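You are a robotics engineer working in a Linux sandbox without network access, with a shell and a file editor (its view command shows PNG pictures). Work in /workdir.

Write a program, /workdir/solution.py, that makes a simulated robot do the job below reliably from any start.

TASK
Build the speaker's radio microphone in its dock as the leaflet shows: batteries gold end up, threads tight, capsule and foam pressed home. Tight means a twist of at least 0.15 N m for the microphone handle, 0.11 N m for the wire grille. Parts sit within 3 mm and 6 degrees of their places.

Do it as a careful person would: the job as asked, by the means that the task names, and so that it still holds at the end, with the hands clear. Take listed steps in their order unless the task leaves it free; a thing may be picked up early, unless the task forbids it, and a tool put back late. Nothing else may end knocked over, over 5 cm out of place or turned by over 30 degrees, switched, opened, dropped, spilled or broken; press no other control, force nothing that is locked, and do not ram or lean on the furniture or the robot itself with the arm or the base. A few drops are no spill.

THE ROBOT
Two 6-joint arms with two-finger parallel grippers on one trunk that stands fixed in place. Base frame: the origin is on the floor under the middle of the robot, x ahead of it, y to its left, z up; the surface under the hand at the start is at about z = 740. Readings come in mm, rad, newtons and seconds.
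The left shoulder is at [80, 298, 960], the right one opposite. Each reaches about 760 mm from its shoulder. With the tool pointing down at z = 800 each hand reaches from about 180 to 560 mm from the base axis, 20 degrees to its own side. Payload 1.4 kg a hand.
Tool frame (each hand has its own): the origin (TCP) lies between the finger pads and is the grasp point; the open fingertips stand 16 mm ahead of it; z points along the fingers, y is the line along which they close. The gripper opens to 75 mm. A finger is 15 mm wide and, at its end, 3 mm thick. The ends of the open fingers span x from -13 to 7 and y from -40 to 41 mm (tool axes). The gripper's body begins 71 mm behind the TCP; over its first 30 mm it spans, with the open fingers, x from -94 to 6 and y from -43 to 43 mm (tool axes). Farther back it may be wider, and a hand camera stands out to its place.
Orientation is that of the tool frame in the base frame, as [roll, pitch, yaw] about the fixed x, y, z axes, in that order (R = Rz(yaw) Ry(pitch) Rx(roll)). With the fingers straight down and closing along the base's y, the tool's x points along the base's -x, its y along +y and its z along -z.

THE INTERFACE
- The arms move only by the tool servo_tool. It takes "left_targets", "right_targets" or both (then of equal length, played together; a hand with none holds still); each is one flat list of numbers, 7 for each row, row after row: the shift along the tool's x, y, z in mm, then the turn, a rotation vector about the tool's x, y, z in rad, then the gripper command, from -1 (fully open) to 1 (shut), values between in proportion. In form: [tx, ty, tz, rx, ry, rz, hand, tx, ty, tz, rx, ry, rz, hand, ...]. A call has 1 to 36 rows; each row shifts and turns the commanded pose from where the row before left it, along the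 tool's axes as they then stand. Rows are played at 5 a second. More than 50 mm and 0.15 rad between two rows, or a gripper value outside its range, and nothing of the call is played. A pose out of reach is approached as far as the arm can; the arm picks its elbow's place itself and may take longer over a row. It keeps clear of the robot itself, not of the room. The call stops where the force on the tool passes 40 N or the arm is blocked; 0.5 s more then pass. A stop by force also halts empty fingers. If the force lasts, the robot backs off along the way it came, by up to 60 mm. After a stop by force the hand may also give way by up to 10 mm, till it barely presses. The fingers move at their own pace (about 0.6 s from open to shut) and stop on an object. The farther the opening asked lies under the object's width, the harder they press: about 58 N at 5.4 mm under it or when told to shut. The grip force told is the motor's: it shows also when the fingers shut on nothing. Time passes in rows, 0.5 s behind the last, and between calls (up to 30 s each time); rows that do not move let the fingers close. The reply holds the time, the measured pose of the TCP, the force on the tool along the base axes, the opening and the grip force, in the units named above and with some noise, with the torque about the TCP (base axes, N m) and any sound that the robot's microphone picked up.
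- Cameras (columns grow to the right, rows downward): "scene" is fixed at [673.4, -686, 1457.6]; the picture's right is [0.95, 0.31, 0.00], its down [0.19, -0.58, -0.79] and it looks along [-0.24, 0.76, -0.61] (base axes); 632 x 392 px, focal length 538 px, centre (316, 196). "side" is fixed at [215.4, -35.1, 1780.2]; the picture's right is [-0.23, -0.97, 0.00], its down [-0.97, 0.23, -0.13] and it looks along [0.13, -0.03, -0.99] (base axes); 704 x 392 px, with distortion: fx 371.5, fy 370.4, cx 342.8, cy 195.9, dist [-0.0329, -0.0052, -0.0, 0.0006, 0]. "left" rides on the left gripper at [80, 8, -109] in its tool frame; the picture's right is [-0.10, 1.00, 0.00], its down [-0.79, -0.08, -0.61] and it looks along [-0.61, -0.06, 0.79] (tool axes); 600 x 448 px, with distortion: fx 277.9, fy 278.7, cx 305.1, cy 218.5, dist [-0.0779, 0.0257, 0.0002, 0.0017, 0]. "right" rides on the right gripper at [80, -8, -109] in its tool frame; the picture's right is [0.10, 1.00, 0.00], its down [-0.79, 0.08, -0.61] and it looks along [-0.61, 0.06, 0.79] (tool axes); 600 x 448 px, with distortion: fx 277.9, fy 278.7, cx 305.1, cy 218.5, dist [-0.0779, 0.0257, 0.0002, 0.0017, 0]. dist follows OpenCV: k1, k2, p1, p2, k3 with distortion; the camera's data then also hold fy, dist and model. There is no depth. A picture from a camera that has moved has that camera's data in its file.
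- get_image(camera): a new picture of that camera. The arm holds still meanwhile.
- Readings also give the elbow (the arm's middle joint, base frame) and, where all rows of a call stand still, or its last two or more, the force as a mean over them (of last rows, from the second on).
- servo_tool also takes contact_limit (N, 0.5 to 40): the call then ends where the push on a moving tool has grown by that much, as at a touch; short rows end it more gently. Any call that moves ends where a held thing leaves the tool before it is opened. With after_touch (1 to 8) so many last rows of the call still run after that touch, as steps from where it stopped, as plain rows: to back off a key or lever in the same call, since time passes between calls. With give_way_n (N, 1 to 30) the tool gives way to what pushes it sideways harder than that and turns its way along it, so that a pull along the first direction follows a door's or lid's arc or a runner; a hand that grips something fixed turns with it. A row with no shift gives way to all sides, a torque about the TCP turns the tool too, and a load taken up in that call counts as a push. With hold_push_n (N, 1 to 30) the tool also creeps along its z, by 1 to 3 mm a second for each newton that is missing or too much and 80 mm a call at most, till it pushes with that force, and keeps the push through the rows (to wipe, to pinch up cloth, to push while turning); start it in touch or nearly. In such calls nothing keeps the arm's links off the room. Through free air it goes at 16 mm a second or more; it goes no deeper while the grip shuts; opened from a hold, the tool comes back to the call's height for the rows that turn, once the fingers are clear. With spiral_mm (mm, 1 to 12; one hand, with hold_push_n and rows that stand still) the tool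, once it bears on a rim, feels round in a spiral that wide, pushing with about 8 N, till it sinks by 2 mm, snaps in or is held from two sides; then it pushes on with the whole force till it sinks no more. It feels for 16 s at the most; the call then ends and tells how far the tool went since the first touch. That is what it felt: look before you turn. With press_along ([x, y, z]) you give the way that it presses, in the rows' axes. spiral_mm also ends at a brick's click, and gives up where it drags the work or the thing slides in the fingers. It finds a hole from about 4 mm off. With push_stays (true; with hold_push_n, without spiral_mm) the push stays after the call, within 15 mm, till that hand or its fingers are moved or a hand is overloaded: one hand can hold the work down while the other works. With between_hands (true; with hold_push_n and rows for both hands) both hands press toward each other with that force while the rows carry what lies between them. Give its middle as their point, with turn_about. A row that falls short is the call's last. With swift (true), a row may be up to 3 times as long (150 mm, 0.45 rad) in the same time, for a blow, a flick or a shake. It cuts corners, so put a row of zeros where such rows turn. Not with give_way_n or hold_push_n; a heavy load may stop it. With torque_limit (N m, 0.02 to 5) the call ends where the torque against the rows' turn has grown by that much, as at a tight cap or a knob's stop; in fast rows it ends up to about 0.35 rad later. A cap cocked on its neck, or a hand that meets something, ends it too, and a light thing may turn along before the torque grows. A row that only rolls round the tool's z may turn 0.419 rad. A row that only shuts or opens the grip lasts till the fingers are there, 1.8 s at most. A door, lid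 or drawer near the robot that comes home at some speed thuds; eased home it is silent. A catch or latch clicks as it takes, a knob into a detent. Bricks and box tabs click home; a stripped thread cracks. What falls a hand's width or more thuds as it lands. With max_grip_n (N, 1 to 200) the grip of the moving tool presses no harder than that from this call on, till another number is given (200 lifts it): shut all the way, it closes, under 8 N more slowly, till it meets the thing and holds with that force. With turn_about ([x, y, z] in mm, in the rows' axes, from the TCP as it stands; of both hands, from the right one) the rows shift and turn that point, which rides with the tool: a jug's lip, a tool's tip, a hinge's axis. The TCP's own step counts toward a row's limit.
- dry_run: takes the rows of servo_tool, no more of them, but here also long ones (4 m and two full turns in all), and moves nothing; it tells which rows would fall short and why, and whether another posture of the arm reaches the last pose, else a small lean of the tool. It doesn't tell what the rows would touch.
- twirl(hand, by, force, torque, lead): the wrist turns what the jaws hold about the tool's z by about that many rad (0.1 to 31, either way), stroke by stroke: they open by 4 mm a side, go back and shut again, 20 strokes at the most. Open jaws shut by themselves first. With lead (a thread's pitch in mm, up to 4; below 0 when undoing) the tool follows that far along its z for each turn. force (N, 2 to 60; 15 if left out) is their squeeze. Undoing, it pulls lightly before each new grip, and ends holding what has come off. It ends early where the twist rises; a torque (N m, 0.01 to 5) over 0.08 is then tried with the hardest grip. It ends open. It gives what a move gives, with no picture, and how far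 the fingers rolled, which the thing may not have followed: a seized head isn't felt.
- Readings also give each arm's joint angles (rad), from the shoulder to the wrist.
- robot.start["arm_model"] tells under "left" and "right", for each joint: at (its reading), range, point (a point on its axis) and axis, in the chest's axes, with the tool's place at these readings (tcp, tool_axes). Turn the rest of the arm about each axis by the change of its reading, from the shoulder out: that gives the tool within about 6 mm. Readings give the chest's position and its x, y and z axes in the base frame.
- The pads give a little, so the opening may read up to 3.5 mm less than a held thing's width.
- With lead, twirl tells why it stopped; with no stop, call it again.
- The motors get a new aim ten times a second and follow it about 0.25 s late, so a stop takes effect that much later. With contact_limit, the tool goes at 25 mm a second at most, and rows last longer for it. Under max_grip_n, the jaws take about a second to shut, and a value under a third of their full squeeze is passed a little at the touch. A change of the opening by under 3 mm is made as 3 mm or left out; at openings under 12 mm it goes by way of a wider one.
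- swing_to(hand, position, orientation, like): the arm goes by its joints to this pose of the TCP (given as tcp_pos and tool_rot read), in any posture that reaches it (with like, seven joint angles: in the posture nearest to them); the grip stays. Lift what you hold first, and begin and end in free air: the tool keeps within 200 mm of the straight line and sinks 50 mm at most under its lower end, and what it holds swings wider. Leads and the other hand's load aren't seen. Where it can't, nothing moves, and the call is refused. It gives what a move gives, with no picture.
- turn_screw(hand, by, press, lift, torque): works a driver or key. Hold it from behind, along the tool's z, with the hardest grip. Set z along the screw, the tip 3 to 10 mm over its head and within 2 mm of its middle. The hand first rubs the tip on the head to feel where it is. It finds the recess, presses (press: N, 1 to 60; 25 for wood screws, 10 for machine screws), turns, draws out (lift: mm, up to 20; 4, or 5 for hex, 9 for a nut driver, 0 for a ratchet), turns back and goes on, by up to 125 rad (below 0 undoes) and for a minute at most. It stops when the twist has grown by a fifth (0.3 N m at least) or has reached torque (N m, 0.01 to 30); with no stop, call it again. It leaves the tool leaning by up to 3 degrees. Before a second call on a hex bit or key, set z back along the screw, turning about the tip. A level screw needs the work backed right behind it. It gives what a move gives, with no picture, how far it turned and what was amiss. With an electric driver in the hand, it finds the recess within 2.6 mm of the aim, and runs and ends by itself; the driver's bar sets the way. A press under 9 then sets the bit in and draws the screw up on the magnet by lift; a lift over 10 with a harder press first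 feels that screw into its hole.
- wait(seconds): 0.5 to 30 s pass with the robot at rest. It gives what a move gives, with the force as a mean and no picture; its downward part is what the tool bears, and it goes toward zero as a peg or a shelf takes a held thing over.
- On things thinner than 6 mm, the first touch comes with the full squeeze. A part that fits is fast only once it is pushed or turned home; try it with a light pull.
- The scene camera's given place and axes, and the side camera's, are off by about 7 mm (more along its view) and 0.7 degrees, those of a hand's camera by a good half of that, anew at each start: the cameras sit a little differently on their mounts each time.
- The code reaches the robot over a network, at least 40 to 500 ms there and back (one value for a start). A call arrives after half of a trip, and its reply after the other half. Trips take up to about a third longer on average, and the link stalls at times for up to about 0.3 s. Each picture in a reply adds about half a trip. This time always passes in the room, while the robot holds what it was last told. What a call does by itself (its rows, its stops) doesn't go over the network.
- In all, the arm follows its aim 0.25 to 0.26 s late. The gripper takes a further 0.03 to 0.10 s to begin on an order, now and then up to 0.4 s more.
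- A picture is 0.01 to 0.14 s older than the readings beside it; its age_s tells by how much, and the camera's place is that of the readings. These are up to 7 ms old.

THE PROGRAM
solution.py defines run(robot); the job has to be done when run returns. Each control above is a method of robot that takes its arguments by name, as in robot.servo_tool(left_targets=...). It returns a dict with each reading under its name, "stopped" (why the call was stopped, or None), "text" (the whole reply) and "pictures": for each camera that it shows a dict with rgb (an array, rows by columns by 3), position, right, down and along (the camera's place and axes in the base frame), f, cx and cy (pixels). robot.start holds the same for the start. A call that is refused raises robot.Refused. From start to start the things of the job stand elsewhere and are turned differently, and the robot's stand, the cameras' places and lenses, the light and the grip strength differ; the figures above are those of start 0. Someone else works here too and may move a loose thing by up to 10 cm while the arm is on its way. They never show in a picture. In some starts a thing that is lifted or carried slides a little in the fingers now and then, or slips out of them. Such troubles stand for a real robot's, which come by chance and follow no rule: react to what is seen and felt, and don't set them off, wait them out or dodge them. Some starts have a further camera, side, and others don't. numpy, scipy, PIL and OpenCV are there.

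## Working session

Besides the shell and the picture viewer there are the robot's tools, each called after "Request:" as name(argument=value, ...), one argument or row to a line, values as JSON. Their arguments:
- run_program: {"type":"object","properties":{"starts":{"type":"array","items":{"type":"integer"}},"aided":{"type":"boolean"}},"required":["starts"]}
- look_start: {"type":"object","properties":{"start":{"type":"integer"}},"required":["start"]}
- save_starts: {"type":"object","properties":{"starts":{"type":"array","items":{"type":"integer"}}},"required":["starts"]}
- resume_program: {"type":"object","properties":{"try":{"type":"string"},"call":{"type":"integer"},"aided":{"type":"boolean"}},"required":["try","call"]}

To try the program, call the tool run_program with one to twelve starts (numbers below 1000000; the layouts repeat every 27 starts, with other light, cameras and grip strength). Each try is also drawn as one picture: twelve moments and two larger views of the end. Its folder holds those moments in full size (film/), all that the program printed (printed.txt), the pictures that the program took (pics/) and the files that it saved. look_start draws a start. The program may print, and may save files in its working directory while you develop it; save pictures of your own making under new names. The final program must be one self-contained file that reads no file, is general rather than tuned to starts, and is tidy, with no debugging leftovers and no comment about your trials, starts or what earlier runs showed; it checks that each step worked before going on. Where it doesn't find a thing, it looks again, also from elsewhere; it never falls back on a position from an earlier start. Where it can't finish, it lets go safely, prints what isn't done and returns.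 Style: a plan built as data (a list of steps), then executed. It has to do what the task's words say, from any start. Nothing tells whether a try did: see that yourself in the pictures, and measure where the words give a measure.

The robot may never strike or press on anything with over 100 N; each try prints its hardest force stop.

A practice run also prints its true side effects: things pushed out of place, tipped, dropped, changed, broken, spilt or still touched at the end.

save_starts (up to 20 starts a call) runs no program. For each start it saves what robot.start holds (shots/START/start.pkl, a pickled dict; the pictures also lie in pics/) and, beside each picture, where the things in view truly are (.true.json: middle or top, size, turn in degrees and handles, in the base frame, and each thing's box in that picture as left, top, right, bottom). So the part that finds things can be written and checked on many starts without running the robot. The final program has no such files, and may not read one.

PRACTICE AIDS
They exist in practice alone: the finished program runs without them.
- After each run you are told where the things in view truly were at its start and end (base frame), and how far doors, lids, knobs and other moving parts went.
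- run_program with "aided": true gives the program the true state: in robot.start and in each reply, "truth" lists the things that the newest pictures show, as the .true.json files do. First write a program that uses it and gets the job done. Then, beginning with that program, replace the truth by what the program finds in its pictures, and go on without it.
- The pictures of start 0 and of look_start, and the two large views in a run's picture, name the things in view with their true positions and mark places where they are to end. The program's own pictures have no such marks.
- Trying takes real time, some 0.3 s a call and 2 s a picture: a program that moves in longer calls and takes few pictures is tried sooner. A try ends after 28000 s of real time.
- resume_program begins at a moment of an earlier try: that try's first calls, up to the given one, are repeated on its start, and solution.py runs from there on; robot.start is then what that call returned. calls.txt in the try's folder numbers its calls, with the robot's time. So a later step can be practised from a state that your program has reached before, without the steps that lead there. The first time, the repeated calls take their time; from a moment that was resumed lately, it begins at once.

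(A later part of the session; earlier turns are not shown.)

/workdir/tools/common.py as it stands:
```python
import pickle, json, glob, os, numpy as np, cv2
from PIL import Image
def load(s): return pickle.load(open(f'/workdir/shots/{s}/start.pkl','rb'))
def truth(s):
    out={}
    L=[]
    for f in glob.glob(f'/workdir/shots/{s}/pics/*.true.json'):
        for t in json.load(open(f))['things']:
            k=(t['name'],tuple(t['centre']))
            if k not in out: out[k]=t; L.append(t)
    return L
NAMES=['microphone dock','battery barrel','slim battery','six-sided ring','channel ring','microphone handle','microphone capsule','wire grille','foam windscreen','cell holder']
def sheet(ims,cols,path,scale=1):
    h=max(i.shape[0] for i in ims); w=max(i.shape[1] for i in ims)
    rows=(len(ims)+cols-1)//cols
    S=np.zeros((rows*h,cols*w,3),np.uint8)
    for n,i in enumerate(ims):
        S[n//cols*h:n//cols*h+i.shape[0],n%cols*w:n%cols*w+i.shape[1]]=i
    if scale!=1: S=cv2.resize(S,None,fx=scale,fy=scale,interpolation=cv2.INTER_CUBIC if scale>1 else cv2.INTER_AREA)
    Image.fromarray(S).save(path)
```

Request:
run_program(
  starts=[0],
  aided=true,
)

```text
start 0: the program ran to its end; ended at 49 s after 51 calls; force stops 0; side effects: none; picture: runs/003_start0/film.png
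truly, at the start (base frame, mm): microphone dock middle [540.0, 181.0, 755.0], turned -76.0 degrees; battery barrel middle [540.0, 29.0, 778.0], turned 96.0 degrees; slim battery middle [343.0, -102.0, 765.0], turned -70.0 degrees; slim battery middle [450.0, 1.0, 765.0], turned -135.0 degrees; six-sided ring middle [479.0, 61.0, 744.0], turned -8.0 degrees; channel ring middle [532.0, -68.0, 744.0], turned -72.0 degrees; microphone handle middle [303.0, 207.0, 760.0], turned -19.0 degrees; microphone capsule middle [517.0, -128.0, 751.0], turned -98.0 degrees; wire grille middle [310.0, 60.0, 766.0], turned -78.0 degrees; foam windscreen middle [322.0, -190.0, 763.0], turned -180.0 degrees; folded blue t-shirt middle [389.0, -437.0, 769.0], turned -89.0 degrees; folded blue t-shirt middle [385.0, -435.0, 749.0], turned -91.0 degrees; cell holder middle [398.0, 213.0, 753.0], turned -90.0 degrees; pizza box inner wall middle [426.0, 468.0, 741.0], turned to 0.0 degrees (shut 90.0, open 0.0); pizza box wall top middle [426.0, 496.0, 741.0], turned to -0.0 degrees (shut 90.0, open 0.0); pizza box left front ear middle [315.0, 524.0, 741.0], turned to -0.0 degrees (shut 90.0, open 0.0)
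truly, at the end (base frame, mm): microphone dock middle [540.0, 181.0, 755.0], turned -76.0 degrees; battery barrel middle [540.0, 29.0, 778.0], turned 96.0 degrees; slim battery middle [343.0, -102.0, 765.0], turned -70.0 degrees; slim battery middle [450.0, 1.0, 765.0], turned -135.0 degrees; six-sided ring middle [479.0, 61.0, 744.0], turned -8.0 degrees; channel ring middle [532.0, -68.0, 744.0], turned -72.0 degrees; microphone handle middle [303.0, 207.0, 760.0], turned -19.0 degrees; microphone capsule middle [517.0, -128.0, 751.0], turned -98.0 degrees; wire grille middle [310.0, 60.0, 766.0], turned -78.0 degrees; foam windscreen middle [322.0, -190.0, 763.0], turned -180.0 degrees; cell holder middle [398.0, 213.0, 753.0], turned -90.0 degrees; folded blue t-shirt middle [389.0, -437.0, 769.0], turned -89.0 degrees; folded blue t-shirt middle [385.0, -435.0, 749.0], turned -91.0 degrees; capsule holder middle [398.0, -72.0, 748.0], turned -90.0 degrees; leaflet middle [786.0, 9.0, 873.0], turned -90.0 degrees; pizza box inner wall middle [426.0, 468.0, 741.0], turned to 0.0 degrees (shut 90.0, open 0.0)
truly, parts that move: pizza box inner wall turns from 90 (shut) to 0 (open) degrees: 0 at the start, 0 to 0 on the way, 0 at the end; pizza box wall top turns from 90 (shut) to 0 (open) degrees: -0 at the start, -0 to -0 on the way, -0 at the end; pizza box left front ear turns from 90 (shut) to 0 (open) degrees: -0 at the start, -0 to -0 on the way, -0 at the end
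[]
cmd [400. 102. 950.] err [-0.5 -2.2 -4.9] [-0.09  0.92 -0.09] 20.0 [1.2, -0.6, 0.3] None []
cmd [400. 103. 950.] err [-0.9 -2.7 -5.2] [-0.09  0.92 -0.09] 21.0 [2.5, -1.5, 0.2] None []
cmd [400. 104. 950.] err [-1.1 -3.2 -5.6] [ 0.03  0.97 -0.09] 22.0 [1.2, -1.3, 0.0] None []
cmd [400. 105. 950.] err [-0.3 -2.5 -5.4] [0.03 0.97 0.02] 22.9 [0.9, -1.0, 0.0] None []
cmd [400. 106. 950.] err [-0.7 -2.2 -5. ] [-0.09  0.92  0.02] 23.9 [1.0, -0.9, 0.7] None []
cmd [400. 105. 950.] err [-0.9 -1.5 -5.4] [ 0.03  0.97 -0.09] 24.8 [0.5, -1.3, 0.1] None []
cmd [400. 104. 950.] err [-1.2 -0.5 -5.4] [ 0.03  0.97 -0.09] 25.8 [0.8, 0.6, -0.3] None []
cmd [400. 103. 950.] err [-1.7 -0.9 -5. ] [ 0.04  0.97 -0.21] 27.0 [0.5, 0.3, 0.1] None []
cmd [400. 102. 950.] err [-1.8  0.2 -5. ] [ 0.04  0.97 -0.21] 28.0 [-0.4, -0.1, -0.4] None []
cmd [400. 101. 950.] err [-1.9  0.9 -4.9] [ 0.04  0.97 -0.21] 28.9 [-0.3, -0.2, 0.1] None []
cmd [400. 100. 950.] err [-1.9  1.6 -5.1] [ 0.04  0.97 -0.21] 29.9 [0.3, 0.7, -0.2] None []
cmd [400. 100. 951.] err [-0.4  0.5 -2.4] [-0.32  0.52 -0.2 ] 30.8 [0.9, 0.4, 0.4] None []
cmd [400. 100. 952.] err [-0.8  0.7 -3.3] [-0.2   0.63 -0.2 ] 31.8 [0.2, -0.8, 0.5] None []
cmd [400. 100. 953.] err [-0.4  0.6 -2.6] [-0.32  0.52 -0.2 ] 32.8 [-0.4, 0.7, -0.5] None []
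cmd [400. 100. 954.] err [ 0.1  0.5 -2.2] [-0.32  0.4  -0.09] 33.8 [-2.0, 1.0, -0.5] None []
cmd [400. 100. 955.] err [-0.6  0.5 -2.2] [-0.32  0.52 -0.2 ] 34.7 [-0.2, 0.1, -0.4] None []
cmd [400. 100. 956.] err [-0.1  0.3 -1.1] [-0.43  0.34 -0.2 ] 35.7 [-1.2, -0.2, 0.3] None []
cmd [400. 100. 955.] err [0.2 0.1 0. ] [-0.43  0.23 -0.2 ] 36.7 [0.7, -1.5, -0.1] None []
cmd [400. 100. 954.] err [0.4 0.  0.9] [-0.43  0.23 -0.2 ] 37.6 [-0.4, -1.1, -0.2] None []
cmd [400. 100. 953.] err [0.1 0.6 0.1] [-0.43  0.34 -0.2 ] 38.6 [0.9, -0.5, 0.4] None []
cmd [400. 100. 952.] err [0.4 0.5 0.9] [-0.43  0.34 -0.09] 39.6 [0.3, -0.9, 0.4] None []
cmd [400. 100. 951.] err [-0.1  0.3 -0.4] [-0.32  0.4  -0.2 ] 40.6 [0.3, -0.4, 0.0] None []
cmd [400. 100. 950.] err [-0.1  0.1 -0.9] [-0.32  0.4  -0.2 ] 41.5 [0.6, 0.0, 0.4] None []
cmd [560.  60. 960.] err [-73.7  14.7  -4.7] [-1.44  7.79  0.03] 42.9 [-3.6, 0.4, -1.6] None []
taken
cmd [620.  60. 940.] err [-87.1  19.9 -16.3] [-0.09 10.12  0.05] 44.5 [1.3, -0.2, -0.3] None []
cmd [620. -60. 940.] err [-88.3 121.3 -19.8] [ 0.2  10.58 -0.  ] 46.0 [-0.7, 0.9, 1.2] None []
cmd [560.   0. 940.] err [-87.2 117.3  -7.5] [-0.26 10.51 -0.11] 47.9 [1.8, -0.7, -0.1] None []
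```

```bash
cd /workdir; ls runs/003_start0 runs/003_start0/pics; cut -c1-400 runs/003_start0/printed.txt | head -48; tail -12 runs/003_start0/calls.txt | cut -c1-600
```

```text
runs/003_start0:
calls.txt
film
film.png
pics
printed.txt
solution.py

runs/003_start0/pics:
000_left.json
000_left.png
000_right.json
000_right.png
000_scene.json
000_scene.png
000_side.json
000_side.png
051_left.json
051_left.png
053_left.json
053_left.png
056_left.json
056_left.png
058_left.json
058_left.png
059_scene.json
059_scene.png
['Refused', 'start']
[{'name': 'microphone dock', 'centre': [540.0, 181.0, 755.0], 'size': [112.0, 112.0, 30.0], 'yaw': -76.0, 'tilt': 0, 'foot_top_z': [740.0, 770.0]}, {'name': 'battery barrel', 'centre': [540.0, 29.0, 778.0], 'size': [36.0, 36.0, 77.0], 'yaw': 96.0, 'tilt': 0, 'foot_top_z': [740.0, 817.0]}, {'name': 'slim battery', 'centre': [343.0, -102.0, 765.0], 'size': [14.0, 14.0, 50.0], 'yaw': -70.0, 'tilt': 0
cmd [340.8 266.  995.4] err [0.  0.3 0. ] [0.   0.   0.06] 0.9 [0.5, -0.7, -0.3] None []
time: 0.9
left_tcp_pos: [340.8, 266.3, 995.4]
left_tool_rot: [-3.132, 0.004, 3.141]
left_force: [0.5, -0.7, -0.3]
left_mean force: [0.05, 0.16, -0.19]
left_ft_torque: [0.01, 0.0, 0.01]
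left_gripper_width: 75.1
left_grip_force: 0.0
left_joint angles: [0.099, 0.206, 0.0, 1.538, 1.395, 1.562, 0.099]
left_elbow: [133.0, 293.0, 1218.0]
right_tcp_pos: [294.1, -412.7, 958.2]
right_tool_rot: [-3.131, -0.005, 3.14]
right_force: [0.1, -0.4, -1.0]
right_mean force: [0.32, 0.01, 0.24]
right_ft_torque: [0.0, -0.02, -0.03]
right_gripper_width: 75.1
right_grip_force: 0.1
right_joint angles: [-0.379, 0.11, 0.0, 1.796, 1.236, 1.581, -0.377]
right_elbow: [105.9, -318.0, 1222.1]
left joints allow a turn about the tool's z of: [2.269, -1.92]
chest position: [-0.0, -0.0, 960.0]
chest axes: [[1.0, 0.0, 0.0], [0.0, 1.0, 0.0], [0.0, 0.0, 1.0]]
cmd [340.8 266.  995.4] err [0.  0.3 0. ] [0.   0.   0.06] 1.9 [-0.6, -0.2, -0.3] None []
cmd [340.8 266.  995.4] err [0.  0.3 0. ] [0.   0.   0.06] 2.8 [0.1, 0.2, 1.1] None []
cmd [400. 100. 950.] err [-1.6 -1.4  1.3] [-0.61 -0.23 -0.21] 4.6 [-1.3, 1.9, -0.9] None []
cmd [400. 100. 950.] err [-1.5 -1.7  1. ] [-0.72 -0.23 -0.26] 5.5 [-0.9, 0.1, -0.8] None []
cmd [400. 100. 950.] err [-1.4 -1.7  1. ] [-0.72 -0.23 -0.26] 6.5 [-1.5, 0.4, -0.7] None []
cmd [401. 100. 950.] err [-1.5 -1.7  1.5] [-0.72 -0.11 -0.21] 7.5 [-1.4, 1.3, -0.3] None []
cmd [402. 100. 950.] err [-1.6 -2.   2.1] [-0.61 -0.11 -0.21] 8.5 [-1.3, 1.2, -0.9] None []
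cmd [403. 100. 950.] err [-1.3 -2.   2.4] [-0.72 -0.23 -0.21] 9.4 [-2.5, 0.6, -1.7] None []
cmd [404. 100. 950.] err [-1.4 -2.5  1.9] [-0.61 -0.11 -0.09] 10.4 [-2.0, 0.8, -0.5] None []
cmd [405. 100. 950.] err [-0.8 -2.2  2.7] [-0.72 -0.29 -0.09] 11.3 [0.5, -0.4, 0.6] None []
cmd [406. 100. 950.] err [-1.2 -2.4  2. ] [-0.61 -0.11 -0.09] 12.3 [-0.9, 0.3, 0.1] None []
cmd [405. 100. 950.] err [ 0.  -2.4  2.1] [-0.66 -0.17 -0.09] 13.3 [-1.4, 0.1, 1.0] None []
cmd [404. 100. 950.] err [-0.5 -1.9  0.5] [-0.49  0.11 -0.09] 14.2 [0.2, -0.8, -0.4] None []
cmd [403. 100. 950.] err [ 0.3 -1.8  0.5] [-0.49  0.17 -0.09] 15.2 [-0.1, -0.6, -0.2] None []
cmd [402. 100. 950.] err [-0.5 -2.1 -2.5] [-0.32  0.57 -0.2 ] 16.2 [1.4, -0.3, 1.4] None []
cmd [401. 100. 950.] err [ 0.6 -1.4 -2.9] [-0.21  0.69 -0.09] 17.1 [1.0, -0.3, 0.4] None []
cmd [400. 100. 950.] err [ 0.3 -0.9 -4.8] [-0.09  0.92 -0.09] 18.1 [1.3, -0.9, -0.4] None []
cmd [400. 101. 950.] err [ 0.  -1.9 -5.8] [-0.09  0.92 -0.09] 19.1 [2.6, -1.6, 0.1] None []
cmd [400. 102. 950.] err [-0.5 -2.2 -4.9] [-0.09  0.92 -0.09] 20.0 [1.2, -0.6, 0.3] None []
cmd [400. 103. 950.] err [-0.9 -2.7 -5.2] [-0.09  0.92 -0.09] 21.0 [2.5, -1.5, 0.2] None []
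cmd [400. 104. 950.] err [-1.1 -3.2 -5.6] [ 0.03  0.97 -0.09] 22.0 [1.2, -1.3, 0.0] None []
cmd [400. 105. 950.] err [-0.3 -2.5 -5.4] [0.03 0.97 0.02] 22.9 [0.9, -1.0, 0.0] None []
cmd [400. 106. 950.] err [-0.7 -2.2 -5. ] [-0.09  0.92  0.02] 23.9 [1.0, -0.9, 0.7] None []
40 39.6 s servo_tool
41 40.6 s servo_tool
42 41.5 s servo_tool
43 42.9 s servo_tool
44 43.2 s get_image
45 44.5 s servo_tool
46 44.7 s get_image
47 46.0 s servo_tool
48 46.3 s get_image
49 47.9 s servo_tool
50 48.2 s get_image
51 48.6 s get_image
```

```bash
cd /workdir; python3 -c "
import sys; sys.path.insert(0,'tools')
from common import *
ims=[np.array(Image.open(f'runs/003_start0/pics/{n}_left.png').convert('RGB'))[::-1,::-1] for n in ('051','053','056','058')]
sheet(ims,2,'view/a.png',1.5)
"
```

```text
(no output)
```

View /workdir/view/a.png

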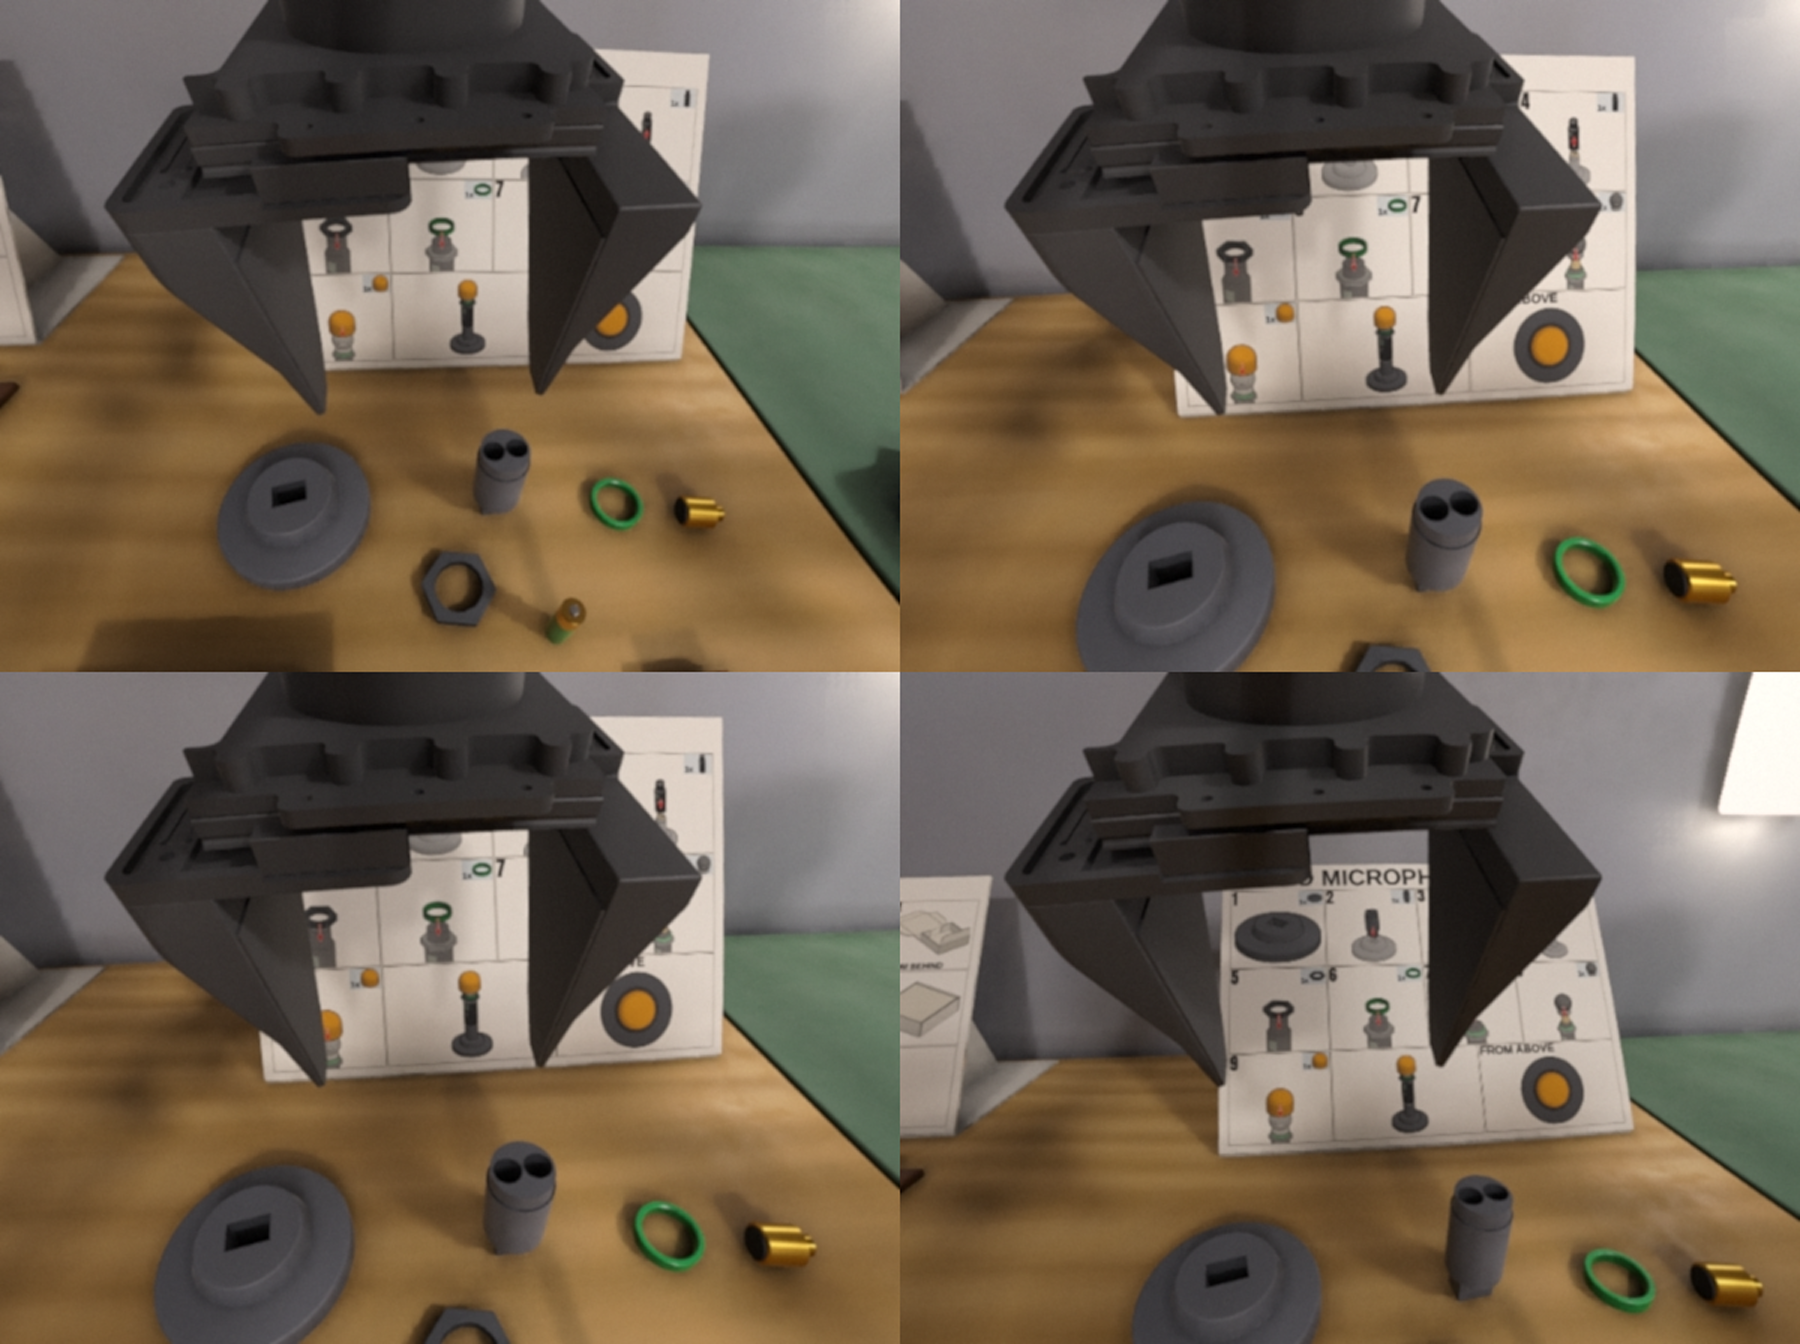

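```bash
cd /workdir; cat > tools/kin.py <<'E'
import numpy as np
from scipy.spatial.transform import Rotation as Rot
J=[0,1,3,4,5,6]
def rotm(v): return Rot.from_rotvec(v).as_matrix()
class Kin:
    def __init__(s,m,chest=(0,0,960.)):
        s.at=np.array(m['at'])[J]; s.ax=np.array(m['axis'])[J]; s.ax/=np.linalg.norm(s.ax,axis=1)[:,None]
        s.pt=np.array(m['point'])[J]+chest; s.rng=np.array(m['range'])[J]
        s.p=np.array(m['tcp'])+chest; s.R=Rot.from_matrix(np.array(m['tool_axes']).T).as_matrix()
    def fk(s,q,full=False):
        R=np.eye(3); t=np.zeros(3); A=[];P=[]
        for i in range(6):
            A.append(R@s.ax[i]); P.append(R@s.pt[i]+t)
            Ri=rotm(s.ax[i]*(q[i]-s.at[i])); t=t+R@(s.pt[i]-Ri@s.pt[i]); R=R@Ri
        if full: return R@s.p+t,R@s.R,np.array(A),np.array(P)
        return R@s.p+t,R@s.R
    def jac(s,q):
        p,R,A,P=s.fk(q,True)
        return p,R,np.vstack([np.cross(A,p-P).T,A.T])
E
python3 -c "
import sys; sys.path.insert(0,'tools')
from common import *; from kin import *
np.set_printoptions(precision=2,suppress=True,linewidth=150)
for s in (0,1,2):
  st=load(s)
  for h in ('left','right'):
    k=Kin(st['arm_model'][h]); p,R,A,P=k.fk(np.array([0,0,np.pi/2,0,np.pi/2,0]),True)
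    print(h,p,R.ravel()); 
    if s==0: print(np.hstack([A,P]))
K={h:Kin(load(0)['arm_model'][h]) for h in ('left','right')}
for s in range(8):
  st=load(s)
  for h in K:
    p,R=K[h].fk(np.array(st[h+'_joint angles'])[J]); print(p-st[h+'_tcp_pos'],np.degrees(Rot.from_matrix(R@Rot.from_euler('xyz',st[h+'_tool_rot']).as_matrix().T).as_rotvec()),end=' ')
    c=st['pictures'][h]; Rt=Rot.from_euler('xyz',st[h+'_tool_rot']).as_matrix()
    print(Rt.T@(c['position']-st[h+'_tcp_pos']),Rt.T@c['along'],Rt.T@c['right'],c['f'],c['fy'],c['cx'],c['cy'],c['dist']*100,c['rgb'].shape)
for s in range(12):
  st=load(s)
  for h in ('scene','side'):
    c=st['pictures'][h]; print(h,c['position'],c['f'],c['rgb'].shape,c.get('dist'),c.get('model'),end=' | ')
  print()
"
```

```text
left [ 565.28  300.03 1239.87] [-0.  0.  1.  0.  1. -0. -1.  0. -0.]
[[   0.      0.     -1.     60.    300.    919.1 ]
 [   0.      1.      0.     80.    300.    960.  ]
 [   0.      1.     -0.     80.    299.99 1224.03]
 [   0.      1.      0.    325.04  300.01 1283.96]
 [   0.     -0.      1.    399.03  299.99 1323.42]
 [  -1.      0.      0.    434.34  300.05 1283.97]]
right [ 565.29 -299.95 1240.06] [ 0. -0.  1.  0.  1.  0. -1.  0.  0.]
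[[   0.      0.      1.     60.   -300.    919.1 ]
 [  -0.      1.      0.     80.02 -299.98  960.  ]
 [  -0.      1.     -0.     79.99 -299.97 1224.02]
 [  -0.      1.      0.    324.96 -299.94 1284.  ]
 [   0.      0.     -1.    399.01 -300.03 1323.54]
 [   1.      0.      0.    434.26 -300.   1284.1 ]]
left [ 565.27  299.99 1239.99] [ 0. -0.  1.  0.  1.  0. -1.  0.  0.]
right [ 565.3  -299.98 1239.97] [-0. -0.  1.  0.  1.  0. -1.  0. -0.]
left [ 565.24  299.95 1240.08] [ 0.  0.  1.  0.  1. -0. -1.  0.  0.]
right [ 565.32 -300.03 1240.02] [ 0.  0.  1.  0.  1. -0. -1.  0.  0.]
[-0.3   0.32 -0.45] [0.03 0.14 0.09] [  79.07    6.12 -109.38] [-0.61 -0.06  0.79] [-0.1  1.  -0. ] 277.9 278.7 305.1 218.5 [-7.79  2.57  0.02  0.17  0.  ] (448, 600, 3)
[0.18 0.33 0.15] [-0.04 -0.05  0.09] [  79.72   -7.32 -108.34] [-0.61  0.06  0.79] [0.1  0.99 0.  ] 277.9 278.7 305.1 218.5 [-7.79  2.57  0.02  0.17  0.  ] (448, 600, 3)
[-0.22  0.22  0.13] [ 0.    0.03 -0.04] [  80.94    9.08 -109.43] [-0.61 -0.06  0.79] [-0.1  1.  -0. ] 277.9 278.7 305.1 218.5 [-7.79  2.57  0.02  0.17  0.  ] (448, 600, 3)
[ 0.29  0.18 -0.05] [-0.06 -0.02  0.09] [  80.5    -8.52 -108.29] [-0.61  0.06  0.79] [0.1 1.  0. ] 277.9 278.7 305.1 218.5 [-7.79  2.57  0.02  0.17  0.  ] (448, 600, 3)
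[0.07 0.33 0.27] [-0.04 -0.07  0.09] [  81.07    8.68 -109.36] [-0.61 -0.06  0.79] [-0.1  1.  -0. ] 277.9 278.7 305.1 218.5 [-7.79  2.57  0.02  0.17  0.  ] (448, 600, 3)
[0.15 0.32 0.34] [ 0.   -0.07  0.14] [  80.4    -8.22 -108.55] [-0.61  0.06  0.79] [ 0.1  1.  -0. ] 277.9 278.7 305.1 218.5 [-7.79  2.57  0.02  0.17  0.  ] (448, 600, 3)
[-0.05  0.09  0.25] [-0.01 -0.01  0.02] [  78.39    7.23 -109.18] [-0.61 -0.06  0.79] [-0.1  1.  -0. ] 277.9 278.7 305.1 218.5 [-7.79  2.57  0.02  0.17  0.  ] (448, 600, 3)
[0.25 0.36 0.01] [0.   0.   0.15] [  80.02   -7.26 -108.33] [-0.61  0.06  0.79] [ 0.1  1.  -0. ] 277.9 278.7 305.1 218.5 [-7.79  2.57  0.02  0.17  0.  ] (448, 600, 3)
[-0.12  0.33  0.  ] [-0.02 -0.02  0.09] [  79.47    8.62 -109.33] [-0.61 -0.06  0.79] [-0.1  1.  -0. ] 277.9 278.7 305.1 218.5 [-7.79  2.57  0.02  0.17  0.  ] (448, 600, 3)
[0.3  0.06 0.07] [ 0.02  0.01 -0.15] [  80.5    -7.47 -108.62] [-0.61  0.06  0.79] [ 0.09  1.   -0.  ] 277.9 278.7 305.1 218.5 [-7.79  2.57  0.02  0.17  0.  ] (448, 600, 3)
[-0.11  0.09  0.5 ] [-0.   -0.09  0.03] [  80.58    6.83 -109.13] [-0.61 -0.06  0.79] [-0.1  1.  -0. ] 277.9 278.7 305.1 218.5 [-7.79  2.57  0.02  0.17  0.  ] (448, 600, 3)
[0.29 0.2  0.02] [ 0.01 -0.04  0.09] [  79.6    -8.11 -108.7 ] [-0.61  0.06  0.79] [ 0.1  1.  -0. ] 277.9 278.7 305.1 218.5 [-7.79  2.57  0.02  0.17  0.  ] (448, 600, 3)
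[0.04 0.36 0.22] [ 0.07 -0.02  0.02] [  81.47    7.35 -109.62] [-0.61 -0.06  0.79] [-0.1  1.  -0. ] 277.9 278.7 305.1 218.5 [-7.79  2.57  0.02  0.17  0.  ] (448, 600, 3)
[0.28 0.37 0.13] [ 0.02 -0.05  0.03] [  79.79   -8.32 -108.55] [-0.61  0.06  0.79] [ 0.1  1.  -0. ] 277.9 278.7 305.1 218.5 [-7.79  2.57  0.02  0.17  0.  ] (448, 600, 3)
[-0.19 -0.22  0.2 ] [-0.04 -0.01 -0.08] [  79.12    8.92 -109.39] [-0.61 -0.06  0.79] [-0.1  1.  -0. ] 277.9 278.7 305.1 218.5 [-7.79  2.57  0.02  0.17  0.  ] (448, 600, 3)
[ 0.15 -0.05  0.15] [-0.05  0.01  0.03] [  80.67   -7.65 -108.56] [-0.61  0.06  0.79] [0.1 1.  0. ] 277.9 278.7 305.1 218.5 [-7.79  2.57  0.02  0.17  0.  ] (448, 600, 3)
scene [ 673.4 -686.  1457.6] 538.5 (392, 632, 3) None None | side [ 215.4  -35.1 1780.2] 371.5 (392, 704, 3) [-0.03 -0.01 -0.    0.    0.  ] radial | 
scene [ 811.6 -523.1 1564.7] 475.6 (392, 632, 3) None None | side [-123.5 1016.5 2098.7] 517.9 (392, 704, 3) [-0.03 -0.01 -0.    0.    0.  ] radial | 
scene [ 143.1  688.5 1322.4] 538.5 (392, 632, 3) None None | side [-112.5 1279.9 1706.6] 517.9 (392, 704, 3) [-0.03 -0.01 -0.    0.    0.  ] radial | 
scene [ 214.1  793.3 1870.8] 538.5 (392, 632, 3) None None | side [ 826.4  770.5 1803.5] 517.9 (392, 704, 3) [-0.03 -0.01 -0.    0.    0.  ] radial | 
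scene [ 649.4 -336.3 1600.3] 385.4 (392, 632, 3) None None | side [ -83.  1282.7 1925.4] 517.9 (392, 704, 3) [-0.03 -0.01 -0.    0.    0.  ] radial | 
scene [ 655.8  414.1 1529.1] 435.3 (392, 632, 3) None None | side [ 100.8   11.8 2032.7] 517.9 (392, 704, 3) [-0.03 -0.01 -0.    0.    0.  ] radial | 
scene [ 357.   706.2 1521.1] 538.5 (392, 632, 3) None None | side [ 761.9 -419.1 1520.3] 517.9 (392, 704, 3) [-0.03 -0.01 -0.    0.    0.  ] radial | 
scene [ 485.4  582.7 1440.5] 538.5 (392, 632, 3) None None | side [-560.7 1326.  2201. ] 517.9 (392, 704, 3) [-0.03 -0.01 -0.    0.    0.  ] radial | 
scene [ 736.4 -866.2 1728.9] 538.5 (392, 632, 3) None None | side [-239.8 1538.4 2309.4] 517.9 (392, 704, 3) [-0.03 -0.01 -0.    0.    0.  ] radial | 
scene [ 347.3  603.2 1411.9] 476.6 (392, 632, 3) None None | side [ 491.1 -669.3 1586.4] 499.9 (392, 704, 3) [-0.03 -0.01 -0.    0.    0.  ] radial | 
scene [-189.6 -424.4 1467.8] 538.5 (392, 632, 3) None None | side [ 712.9  570.9 1466.9] 442.8 (392, 704, 3) [-0.03 -0.01 -0.    0.    0.  ] radial | 
scene [ 503.6  674.8 1461.1] 487.8 (392, 632, 3) None None | side [-184.8  792.6 1673.9] 517.9 (392, 704, 3) [-0.03 -0.01 -0.    0.    0.  ] radial | 
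```

```bash
cd /workdir; cat >> tools/kin.py <<'E'
    def ik(s,p,R,q,it=30):
        q=np.array(q,float)
        for _ in range(it):
            p0,R0,Jm=s.jac(q)
            e=np.r_[p-p0,200*Rot.from_matrix(R@R0.T).as_rotvec()]
            if np.abs(e).max()<1e-3: break
            Jm[3:]*=200
            d=np.linalg.solve(Jm.T@Jm+1e-1*np.eye(6),Jm.T@e)
            q=q+d*min(1,0.4/np.abs(d).max())
        return q,np.abs(e).max()
DOWN=np.diag([-1.,1,-1])
def Rx(a): return rotm([np.radians(a),0,0])
def Ry(a): return rotm([0,np.radians(a),0])
def Rz(a): return rotm([0,0,np.radians(a)])
def pose(r,h):
    return np.array(r[h+'_tcp_pos'],float), Rot.from_euler('xyz',r[h+'_tool_rot']).as_matrix()
def rows(p0,R0,p1,R1,g,step=40,ang=0.13):
    rv=Rot.from_matrix(R0.T@R1).as_rotvec()
    n=int(max(1,np.ceil(np.linalg.norm(p1-p0)/step),np.ceil(np.linalg.norm(rv)/ang)))
    out=[];R=R0
    for i in range(n):
        out+=list(R.T@(p1-p0)/n)+list(rv/n)+[g]
        R=R@Rot.from_rotvec(rv/n).as_matrix()
    return [float(x) for x in out]
E
cat > solution.py <<'E'
import sys,os,pickle
sys.path.insert(0,'/workdir/tools')
from kin import *
def run(robot):
    print(os.getcwd())
    r=robot.start
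    log=[]
    rng=np.random.default_rng(0)
    for h,sg in (('left',1),('right',-1)):
        K=Kin(robot.start['arm_model'][h])
        p,R=pose(r,h)
        def go(p1,R1,g=-1,step=40,**k):
            nonlocal p,R
            p1=np.array(p1,float)
            r=robot.servo_tool(**{h+'_targets':rows(p,R,p1,R1,g,step)},**k)
            p,R=p1,R1
            log.append((h,p1,R1,{k:v for k,v in r.items() if k!='pictures'}))
            return r
        for base,R0 in (([420,sg*100,920],Rz(-sg*25)@DOWN),([560,sg*60,900],Rz(-sg*25)@Ry(-40)@DOWN)):
            base=np.array(base,float)
            r=go(base,R0)
            q0,_=K.ik(base,R0,np.array(r[h+'_joint angles'])[J])
            q=q0.copy()
            for i in range(60):
                amp=[0.004,0.01,0.03,0.06][i%4] if i<40 else 0.005
                q=q+rng.normal(size=6)*amp-0.2*(q-q0)*(i%4==3)
                go(*K.fk(q))
            go(base,R0)
        r=go([300,sg*330,980],DOWN)
    pickle.dump((robot.start['arm_model'],log),open('log.pkl','wb'))
E
```

```text
(no output)
```

Request:
run_program(
  starts=[0],
)

```text
start 0: the program ran to its end; ended at 261 s after 250 calls; force stops 0; side effects: none; picture: runs/004_start0/film.png
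truly, at the start (base frame, mm): microphone dock middle [540.0, 181.0, 755.0], turned -76.0 degrees; battery barrel middle [540.0, 29.0, 778.0], turned 96.0 degrees; slim battery middle [343.0, -102.0, 765.0], turned -70.0 degrees; slim battery middle [450.0, 1.0, 765.0], turned -135.0 degrees; six-sided ring middle [479.0, 61.0, 744.0], turned -8.0 degrees; channel ring middle [532.0, -68.0, 744.0], turned -72.0 degrees; microphone handle middle [303.0, 207.0, 760.0], turned -19.0 degrees; microphone capsule middle [517.0, -128.0, 751.0], turned -98.0 degrees; wire grille middle [310.0, 60.0, 766.0], turned -78.0 degrees; foam windscreen middle [322.0, -190.0, 763.0], turned -180.0 degrees; folded blue t-shirt middle [389.0, -437.0, 769.0], turned -89.0 degrees; folded blue t-shirt middle [385.0, -435.0, 749.0], turned -91.0 degrees; cell holder middle [398.0, 213.0, 753.0], turned -90.0 degrees; pizza box inner wall middle [426.0, 468.0, 741.0], turned to 0.0 degrees (shut 90.0, open 0.0); pizza box wall top middle [426.0, 496.0, 741.0], turned to -0.0 degrees (shut 90.0, open 0.0); pizza box left front ear middle [315.0, 524.0, 741.0], turned to -0.0 degrees (shut 90.0, open 0.0)
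truly, at the end (base frame, mm): microphone dock middle [540.0, 181.0, 755.0], turned -76.0 degrees; battery barrel middle [485.0, 13.0, 758.0], turned 105.0 degrees; slim battery middle [343.0, -102.0, 765.0], turned -70.0 degrees; slim battery middle [410.0, -13.0, 747.0], turned -70.0 degrees; six-sided ring middle [479.0, 61.0, 744.0], turned -8.0 degrees; channel ring middle [532.0, -68.0, 744.0], turned -72.0 degrees; microphone handle middle [303.0, 207.0, 760.0], turned -19.0 degrees; microphone capsule middle [517.0, -128.0, 751.0], turned -98.0 degrees; wire grille middle [310.0, 60.0, 766.0], turned -78.0 degrees; foam windscreen middle [322.0, -190.0, 763.0], turned -180.0 degrees; folded blue t-shirt middle [389.0, -437.0, 769.0], turned -89.0 degrees; folded blue t-shirt middle [385.0, -435.0, 749.0], turned -91.0 degrees; cell holder middle [398.0, 213.0, 753.0], turned -90.0 degrees; pizza box inner wall middle [426.0, 468.0, 741.0], turned to 0.0 degrees (shut 90.0, open 0.0); pizza box left front ear middle [315.0, 524.0, 741.0], turned to -0.0 degrees (shut 90.0, open 0.0); pizza box wall top middle [426.0, 496.0, 741.0], turned to -0.0 degrees (shut 90.0, open 0.0)
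truly, parts that move: pizza box inner wall turns from 90 (shut) to 0 (open) degrees: 0 at the start, 0 to 0 on the way, 0 at the end; pizza box wall top turns from 90 (shut) to 0 (open) degrees: -0 at the start, -0 to -0 on the way, -0 at the end; pizza box left front ear turns from 90 (shut) to 0 (open) degrees: -0 at the start, -0 to -0 on the way, -0 at the end; pizza box front wall turns from 90 (shut) to 0 (open) degrees: -0 at the start, -0 to -0 on the way, -0 at the end
/workdir/runs/004_start0
```

```bash
cd /workdir; cat > tools/fric.py <<'E'
import sys,pickle; sys.path.insert(0,'/workdir/tools')
from kin import *
import cv2
from PIL import Image
np.set_printoptions(precision=1,suppress=True,linewidth=170)
M,log=pickle.load(open('runs/004_start0/log.pkl','rb'))
D=[]
for h,p,R,r in log:
    K=Kin(M[h]); q=np.array(r[h+'_joint angles'])[J]
    qc,_=K.ik(p,R,q); qm,_=K.ik(*pose(r,h),q)
    D.append((qc,qm,q))
D=np.array(D)
def plot(series,path,w=900,hh=130,lim=30):
    im=np.full((hh*len(series),w,3),255,np.uint8)
    for k,ss in enumerate(series):
        cv2.line(im,(0,k*hh+hh//2),(w,k*hh+hh//2),(200,200,200)); cv2.line(im,(0,k*hh),(w,k*hh),(0,0,0))
        for (x,y),c in ss:
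            for a,b in zip(x,y): cv2.circle(im,(int(w/2+a/60*w/2),int(k*hh+hh/2-b/lim*hh/2)),2,c,-1)
    Image.fromarray(im).save(path)
e=(D[:,0]-D[:,1])*1000; dm=np.diff(D[:,1],axis=0,prepend=D[:1,1])*1000
cols=[(255,0,0),(0,160,0),(0,0,255),(200,0,200)]
seg=[slice(1,61),slice(63,123),slice(126,186),slice(188,248)]
plot([[((dm[s,j],e[s,j]),c) for s,c in zip(seg,cols)] for j in range(6)],'view/a.png')
for i in range(40,61): print(e[i],dm[i])
E
python3 tools/fric.py
```

```text
[ -3.6 -13.  -17.4   6.9  -8.    0.3] [ -54.6 -127.3 -102.7  -57.6 -163.   -86.1]
[ -0.1 -13.1  -8.5   4.6  -1.9  -1.7] [ 3.  -1.6 -4.6 -0.2  2.7  3. ]
[-0.9 -1.3 -8.5  5.  -1.6 -2.7] [-1.2  1.  -1.6 -6.5  0.7  0.8]
[ 1.4 -6.  -3.8  1.5 -4.2 -1. ] [ 3.   0.  -0.6  7.8 -0.7 -1. ]
[  3.1 -20.9   5.4  -2.7   4.3  -4.4] [21.9 -1.4 -0.  26.4 30.8 -4.8]
[  1.8 -17.1   3.6  -2.9  -2.9  -7.7] [ 1.2  0.  -1.2 -0.7  0.2 -0.8]
[  3.9 -15.6   4.2  -6.5  -3.1  -0.5] [11.7  3.7 -4.5 -3.1 -4.7 -7.4]
[  3.3 -16.8  10.9  -6.8  -1.6  -3.2] [  0.8  -2.5 -13.1   7.4   0.7   0.8]
[  1.3 -16.1   3.8   1.5   0.9  -8.3] [ 21.1 -29.3   5.9  12.4  30.9  -3.4]
[  0.2 -11.5  -5.1  -1.5   4.9  -4.4] [-2.2 -0.9  3.1 -4.2 -0.8 -0.2]
[-3.3 -9.  -5.2  1.3 -1.6 -2. ] [-1.2  0.4 -1.3 -1.3  0.2  1.8]
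[ 1.  -5.3 -3.3 -1.3 -0.6 -1.7] [  1.7  -0.5   0.8 -16.3   0.3  -0.4]
[  6.1 -18.5  -1.6   2.4   6.1  -4.1] [ 11.  -12.1  13.3  19.3  24.3  -3.3]
[  1.5 -12.4  -1.8   3.7   1.6  -4.3] [ 10.8 -11.6   5.3  -0.4   0.5  -1.3]
[ 1.  -9.3 -1.3  2.8 -1.9 -3.7] [-4.1  0.2  1.3 -1.9 -2.   1. ]
[  1.7 -10.   -5.9   5.5  -1.4  -3.2] [ 4.   0.2  6.7 -4.6 -0.2 -2. ]
[  4.6 -12.1  -3.1   8.5   5.6  -3.6] [ 10.9 -22.   10.3  12.9  22.9  -3.4]
[  2.8 -19.8   4.6  -8.2   1.   -3.8] [ 3.4  2.4 -1.8  8.2 -0.6  1.4]
[  5.5 -15.9  -0.5  -4.    1.4  -1.5] [  4.6  -2.5   3.9 -11.3  -1.3  -2.4]
[  5.  -13.6  -6.8   2.   -0.2  -1.9] [ 9.   0.8 -1.4  4.1 -0.4 -4. ]
[  2.3 -18.1  -1.1   5.9   4.9  -0.5] [16.2 -7.3  0.3 12.2 22.8  3. ]
```

View /workdir/view/a.png

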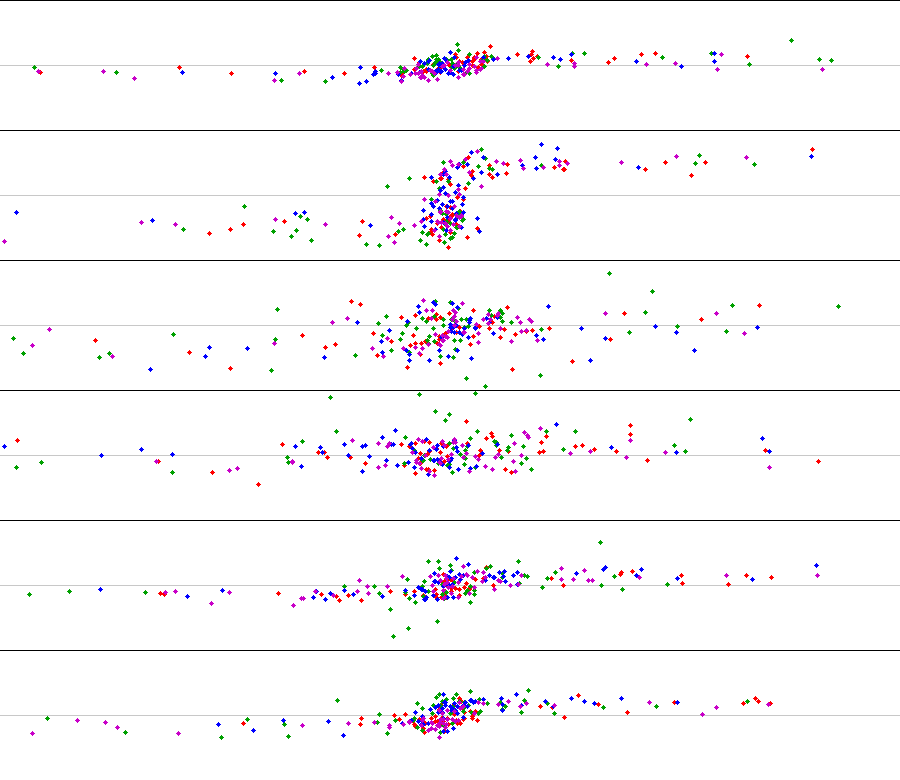

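```bash
cd /workdir; cat > tools/reach.py <<'E'
import sys; sys.path.insert(0,'/workdir/tools')
from common import *; from kin import *
K=Kin(load(0)['arm_model']['left'])
def ok(p,R):
    for q0 in ([0,0.6,1.5,1.0,1.57,0],[0,1.2,0.5,1.0,1.57,0],[0,0.2,2.5,0,1.57,0]):
        q,e=K.ik(np.array(p,float),R,q0,40)
        if e<0.1 and (q>K.rng[:,0]+0.03).all() and (q<K.rng[:,1]-0.03).all(): return True
    return False
for tilt in (-20,0,15,30,45,60,75,90):
    out=[]
    for z in (745,780,850,900,950,1000,1050):
        rs=[r for r in range(100,800,10) if ok([60+r,300,z],Ry(-tilt)@DOWN)]
        out.append(f'{z}:{min(rs)}-{max(rs)}' if rs else f'{z}:none')
    print(tilt,out)
for roll in (45,90,110):
    out=[]
    for z in (745,780,850,900,950,1000,1050):
        rs=[r for r in range(100,800,10) if ok([60+r,300,z],Rz(roll)@DOWN)]
        out.append(f'{z}:{min(rs)}-{max(rs)}' if rs else f'{z}:none')
    print('roll',roll,out)
for n in NAMES[:-1]:
    d=[]
    for s in range(27):
        for t in truth(s):
            if t['name']==n:
                x,y,_=t['centre']; d.append(int(np.hypot(x-60,300-abs(y))))
    print(n,sorted(d))
E
python3 tools/reach.py
```

```text
-20 ['745:100-400', '780:100-390', '850:100-360', '900:100-320', '950:100-240', '1000:none', '1050:none']
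0 ['745:100-490', '780:100-480', '850:100-470', '900:100-450', '950:100-410', '1000:110-340', '1050:none']
15 ['745:130-550', '780:110-550', '850:100-530', '900:100-520', '950:100-490', '1000:100-460', '1050:140-400']
30 ['745:200-610', '780:180-610', '850:100-600', '900:100-580', '950:100-560', '1000:100-540', '1050:100-500']
45 ['745:260-670', '780:250-670', '850:140-660', '900:120-650', '950:100-630', '1000:100-610', '1050:100-580']
60 ['745:340-710', '780:300-720', '850:290-720', '900:190-710', '950:160-700', '1000:120-680', '1050:100-650']
75 ['745:480-740', '780:450-750', '850:350-750', '900:330-750', '950:220-740', '1000:200-730', '1050:160-710']
90 ['745:600-740', '780:580-750', '850:540-770', '900:480-770', '950:350-770', '1000:300-760', '1050:230-750']
roll 45 ['745:100-500', '780:100-500', '850:100-480', '900:100-460', '950:100-420', '1000:120-350', '1050:none']
roll 90 ['745:100-530', '780:100-530', '850:100-510', '900:100-490', '950:100-450', '1000:150-380', '1050:none']
roll 110 ['745:120-540', '780:100-540', '850:100-530', '900:100-500', '950:100-460', '1000:160-390', '1050:none']
microphone dock [347, 365, 371, 375, 393, 399, 405, 409, 410, 412, 429, 431, 439, 445, 449, 459, 466, 472, 478, 479, 491, 494, 524, 547, 555, 620, 629]
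battery barrel [137, 204, 221, 277, 285, 303, 304, 317, 328, 349, 357, 374, 401, 415, 420, 431, 471, 484, 485, 504, 505, 509, 519, 527, 549, 551, 585]
slim battery [187, 261, 281, 284, 290, 290, 291, 295, 317, 322, 324, 325, 333, 334, 336, 338, 341, 345, 352, 354, 356, 357, 366, 370, 373, 375, 393, 393, 408, 420, 422, 433, 435, 444, 448, 452, 468, 488, 490, 490, 491, 491, 496, 497, 500, 506, 511, 524, 531, 547, 555, 590, 619, 662]
six-sided ring [255, 267, 281, 307, 307, 346, 402, 417, 429, 432, 449, 457, 475, 478, 482, 492, 499, 502, 506, 509, 510, 511, 524, 553, 567, 623, 633]
channel ring [200, 251, 339, 340, 353, 361, 379, 393, 394, 403, 479, 480, 484, 497, 504, 518, 522, 522, 525, 541, 549, 557, 567, 569, 598, 611, 638]
microphone handle [201, 215, 260, 293, 297, 300, 329, 348, 355, 370, 380, 397, 400, 404, 425, 425, 427, 429, 478, 494, 498, 502, 502, 525, 545, 555, 565]
microphone capsule [231, 279, 294, 316, 333, 345, 345, 347, 360, 371, 377, 388, 404, 424, 432, 472, 477, 482, 488, 489, 524, 545, 548, 581, 582, 588, 634]
wire grille [189, 214, 244, 273, 310, 315, 327, 344, 346, 358, 372, 380, 384, 431, 436, 451, 455, 466, 477, 489, 495, 506, 525, 543, 567, 574, 639]
foam windscreen [231, 244, 259, 284, 300, 308, 320, 325, 332, 345, 349, 407, 415, 424, 431, 432, 436, 437, 442, 448, 500, 535, 544, 577, 579, 605, 621]
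```

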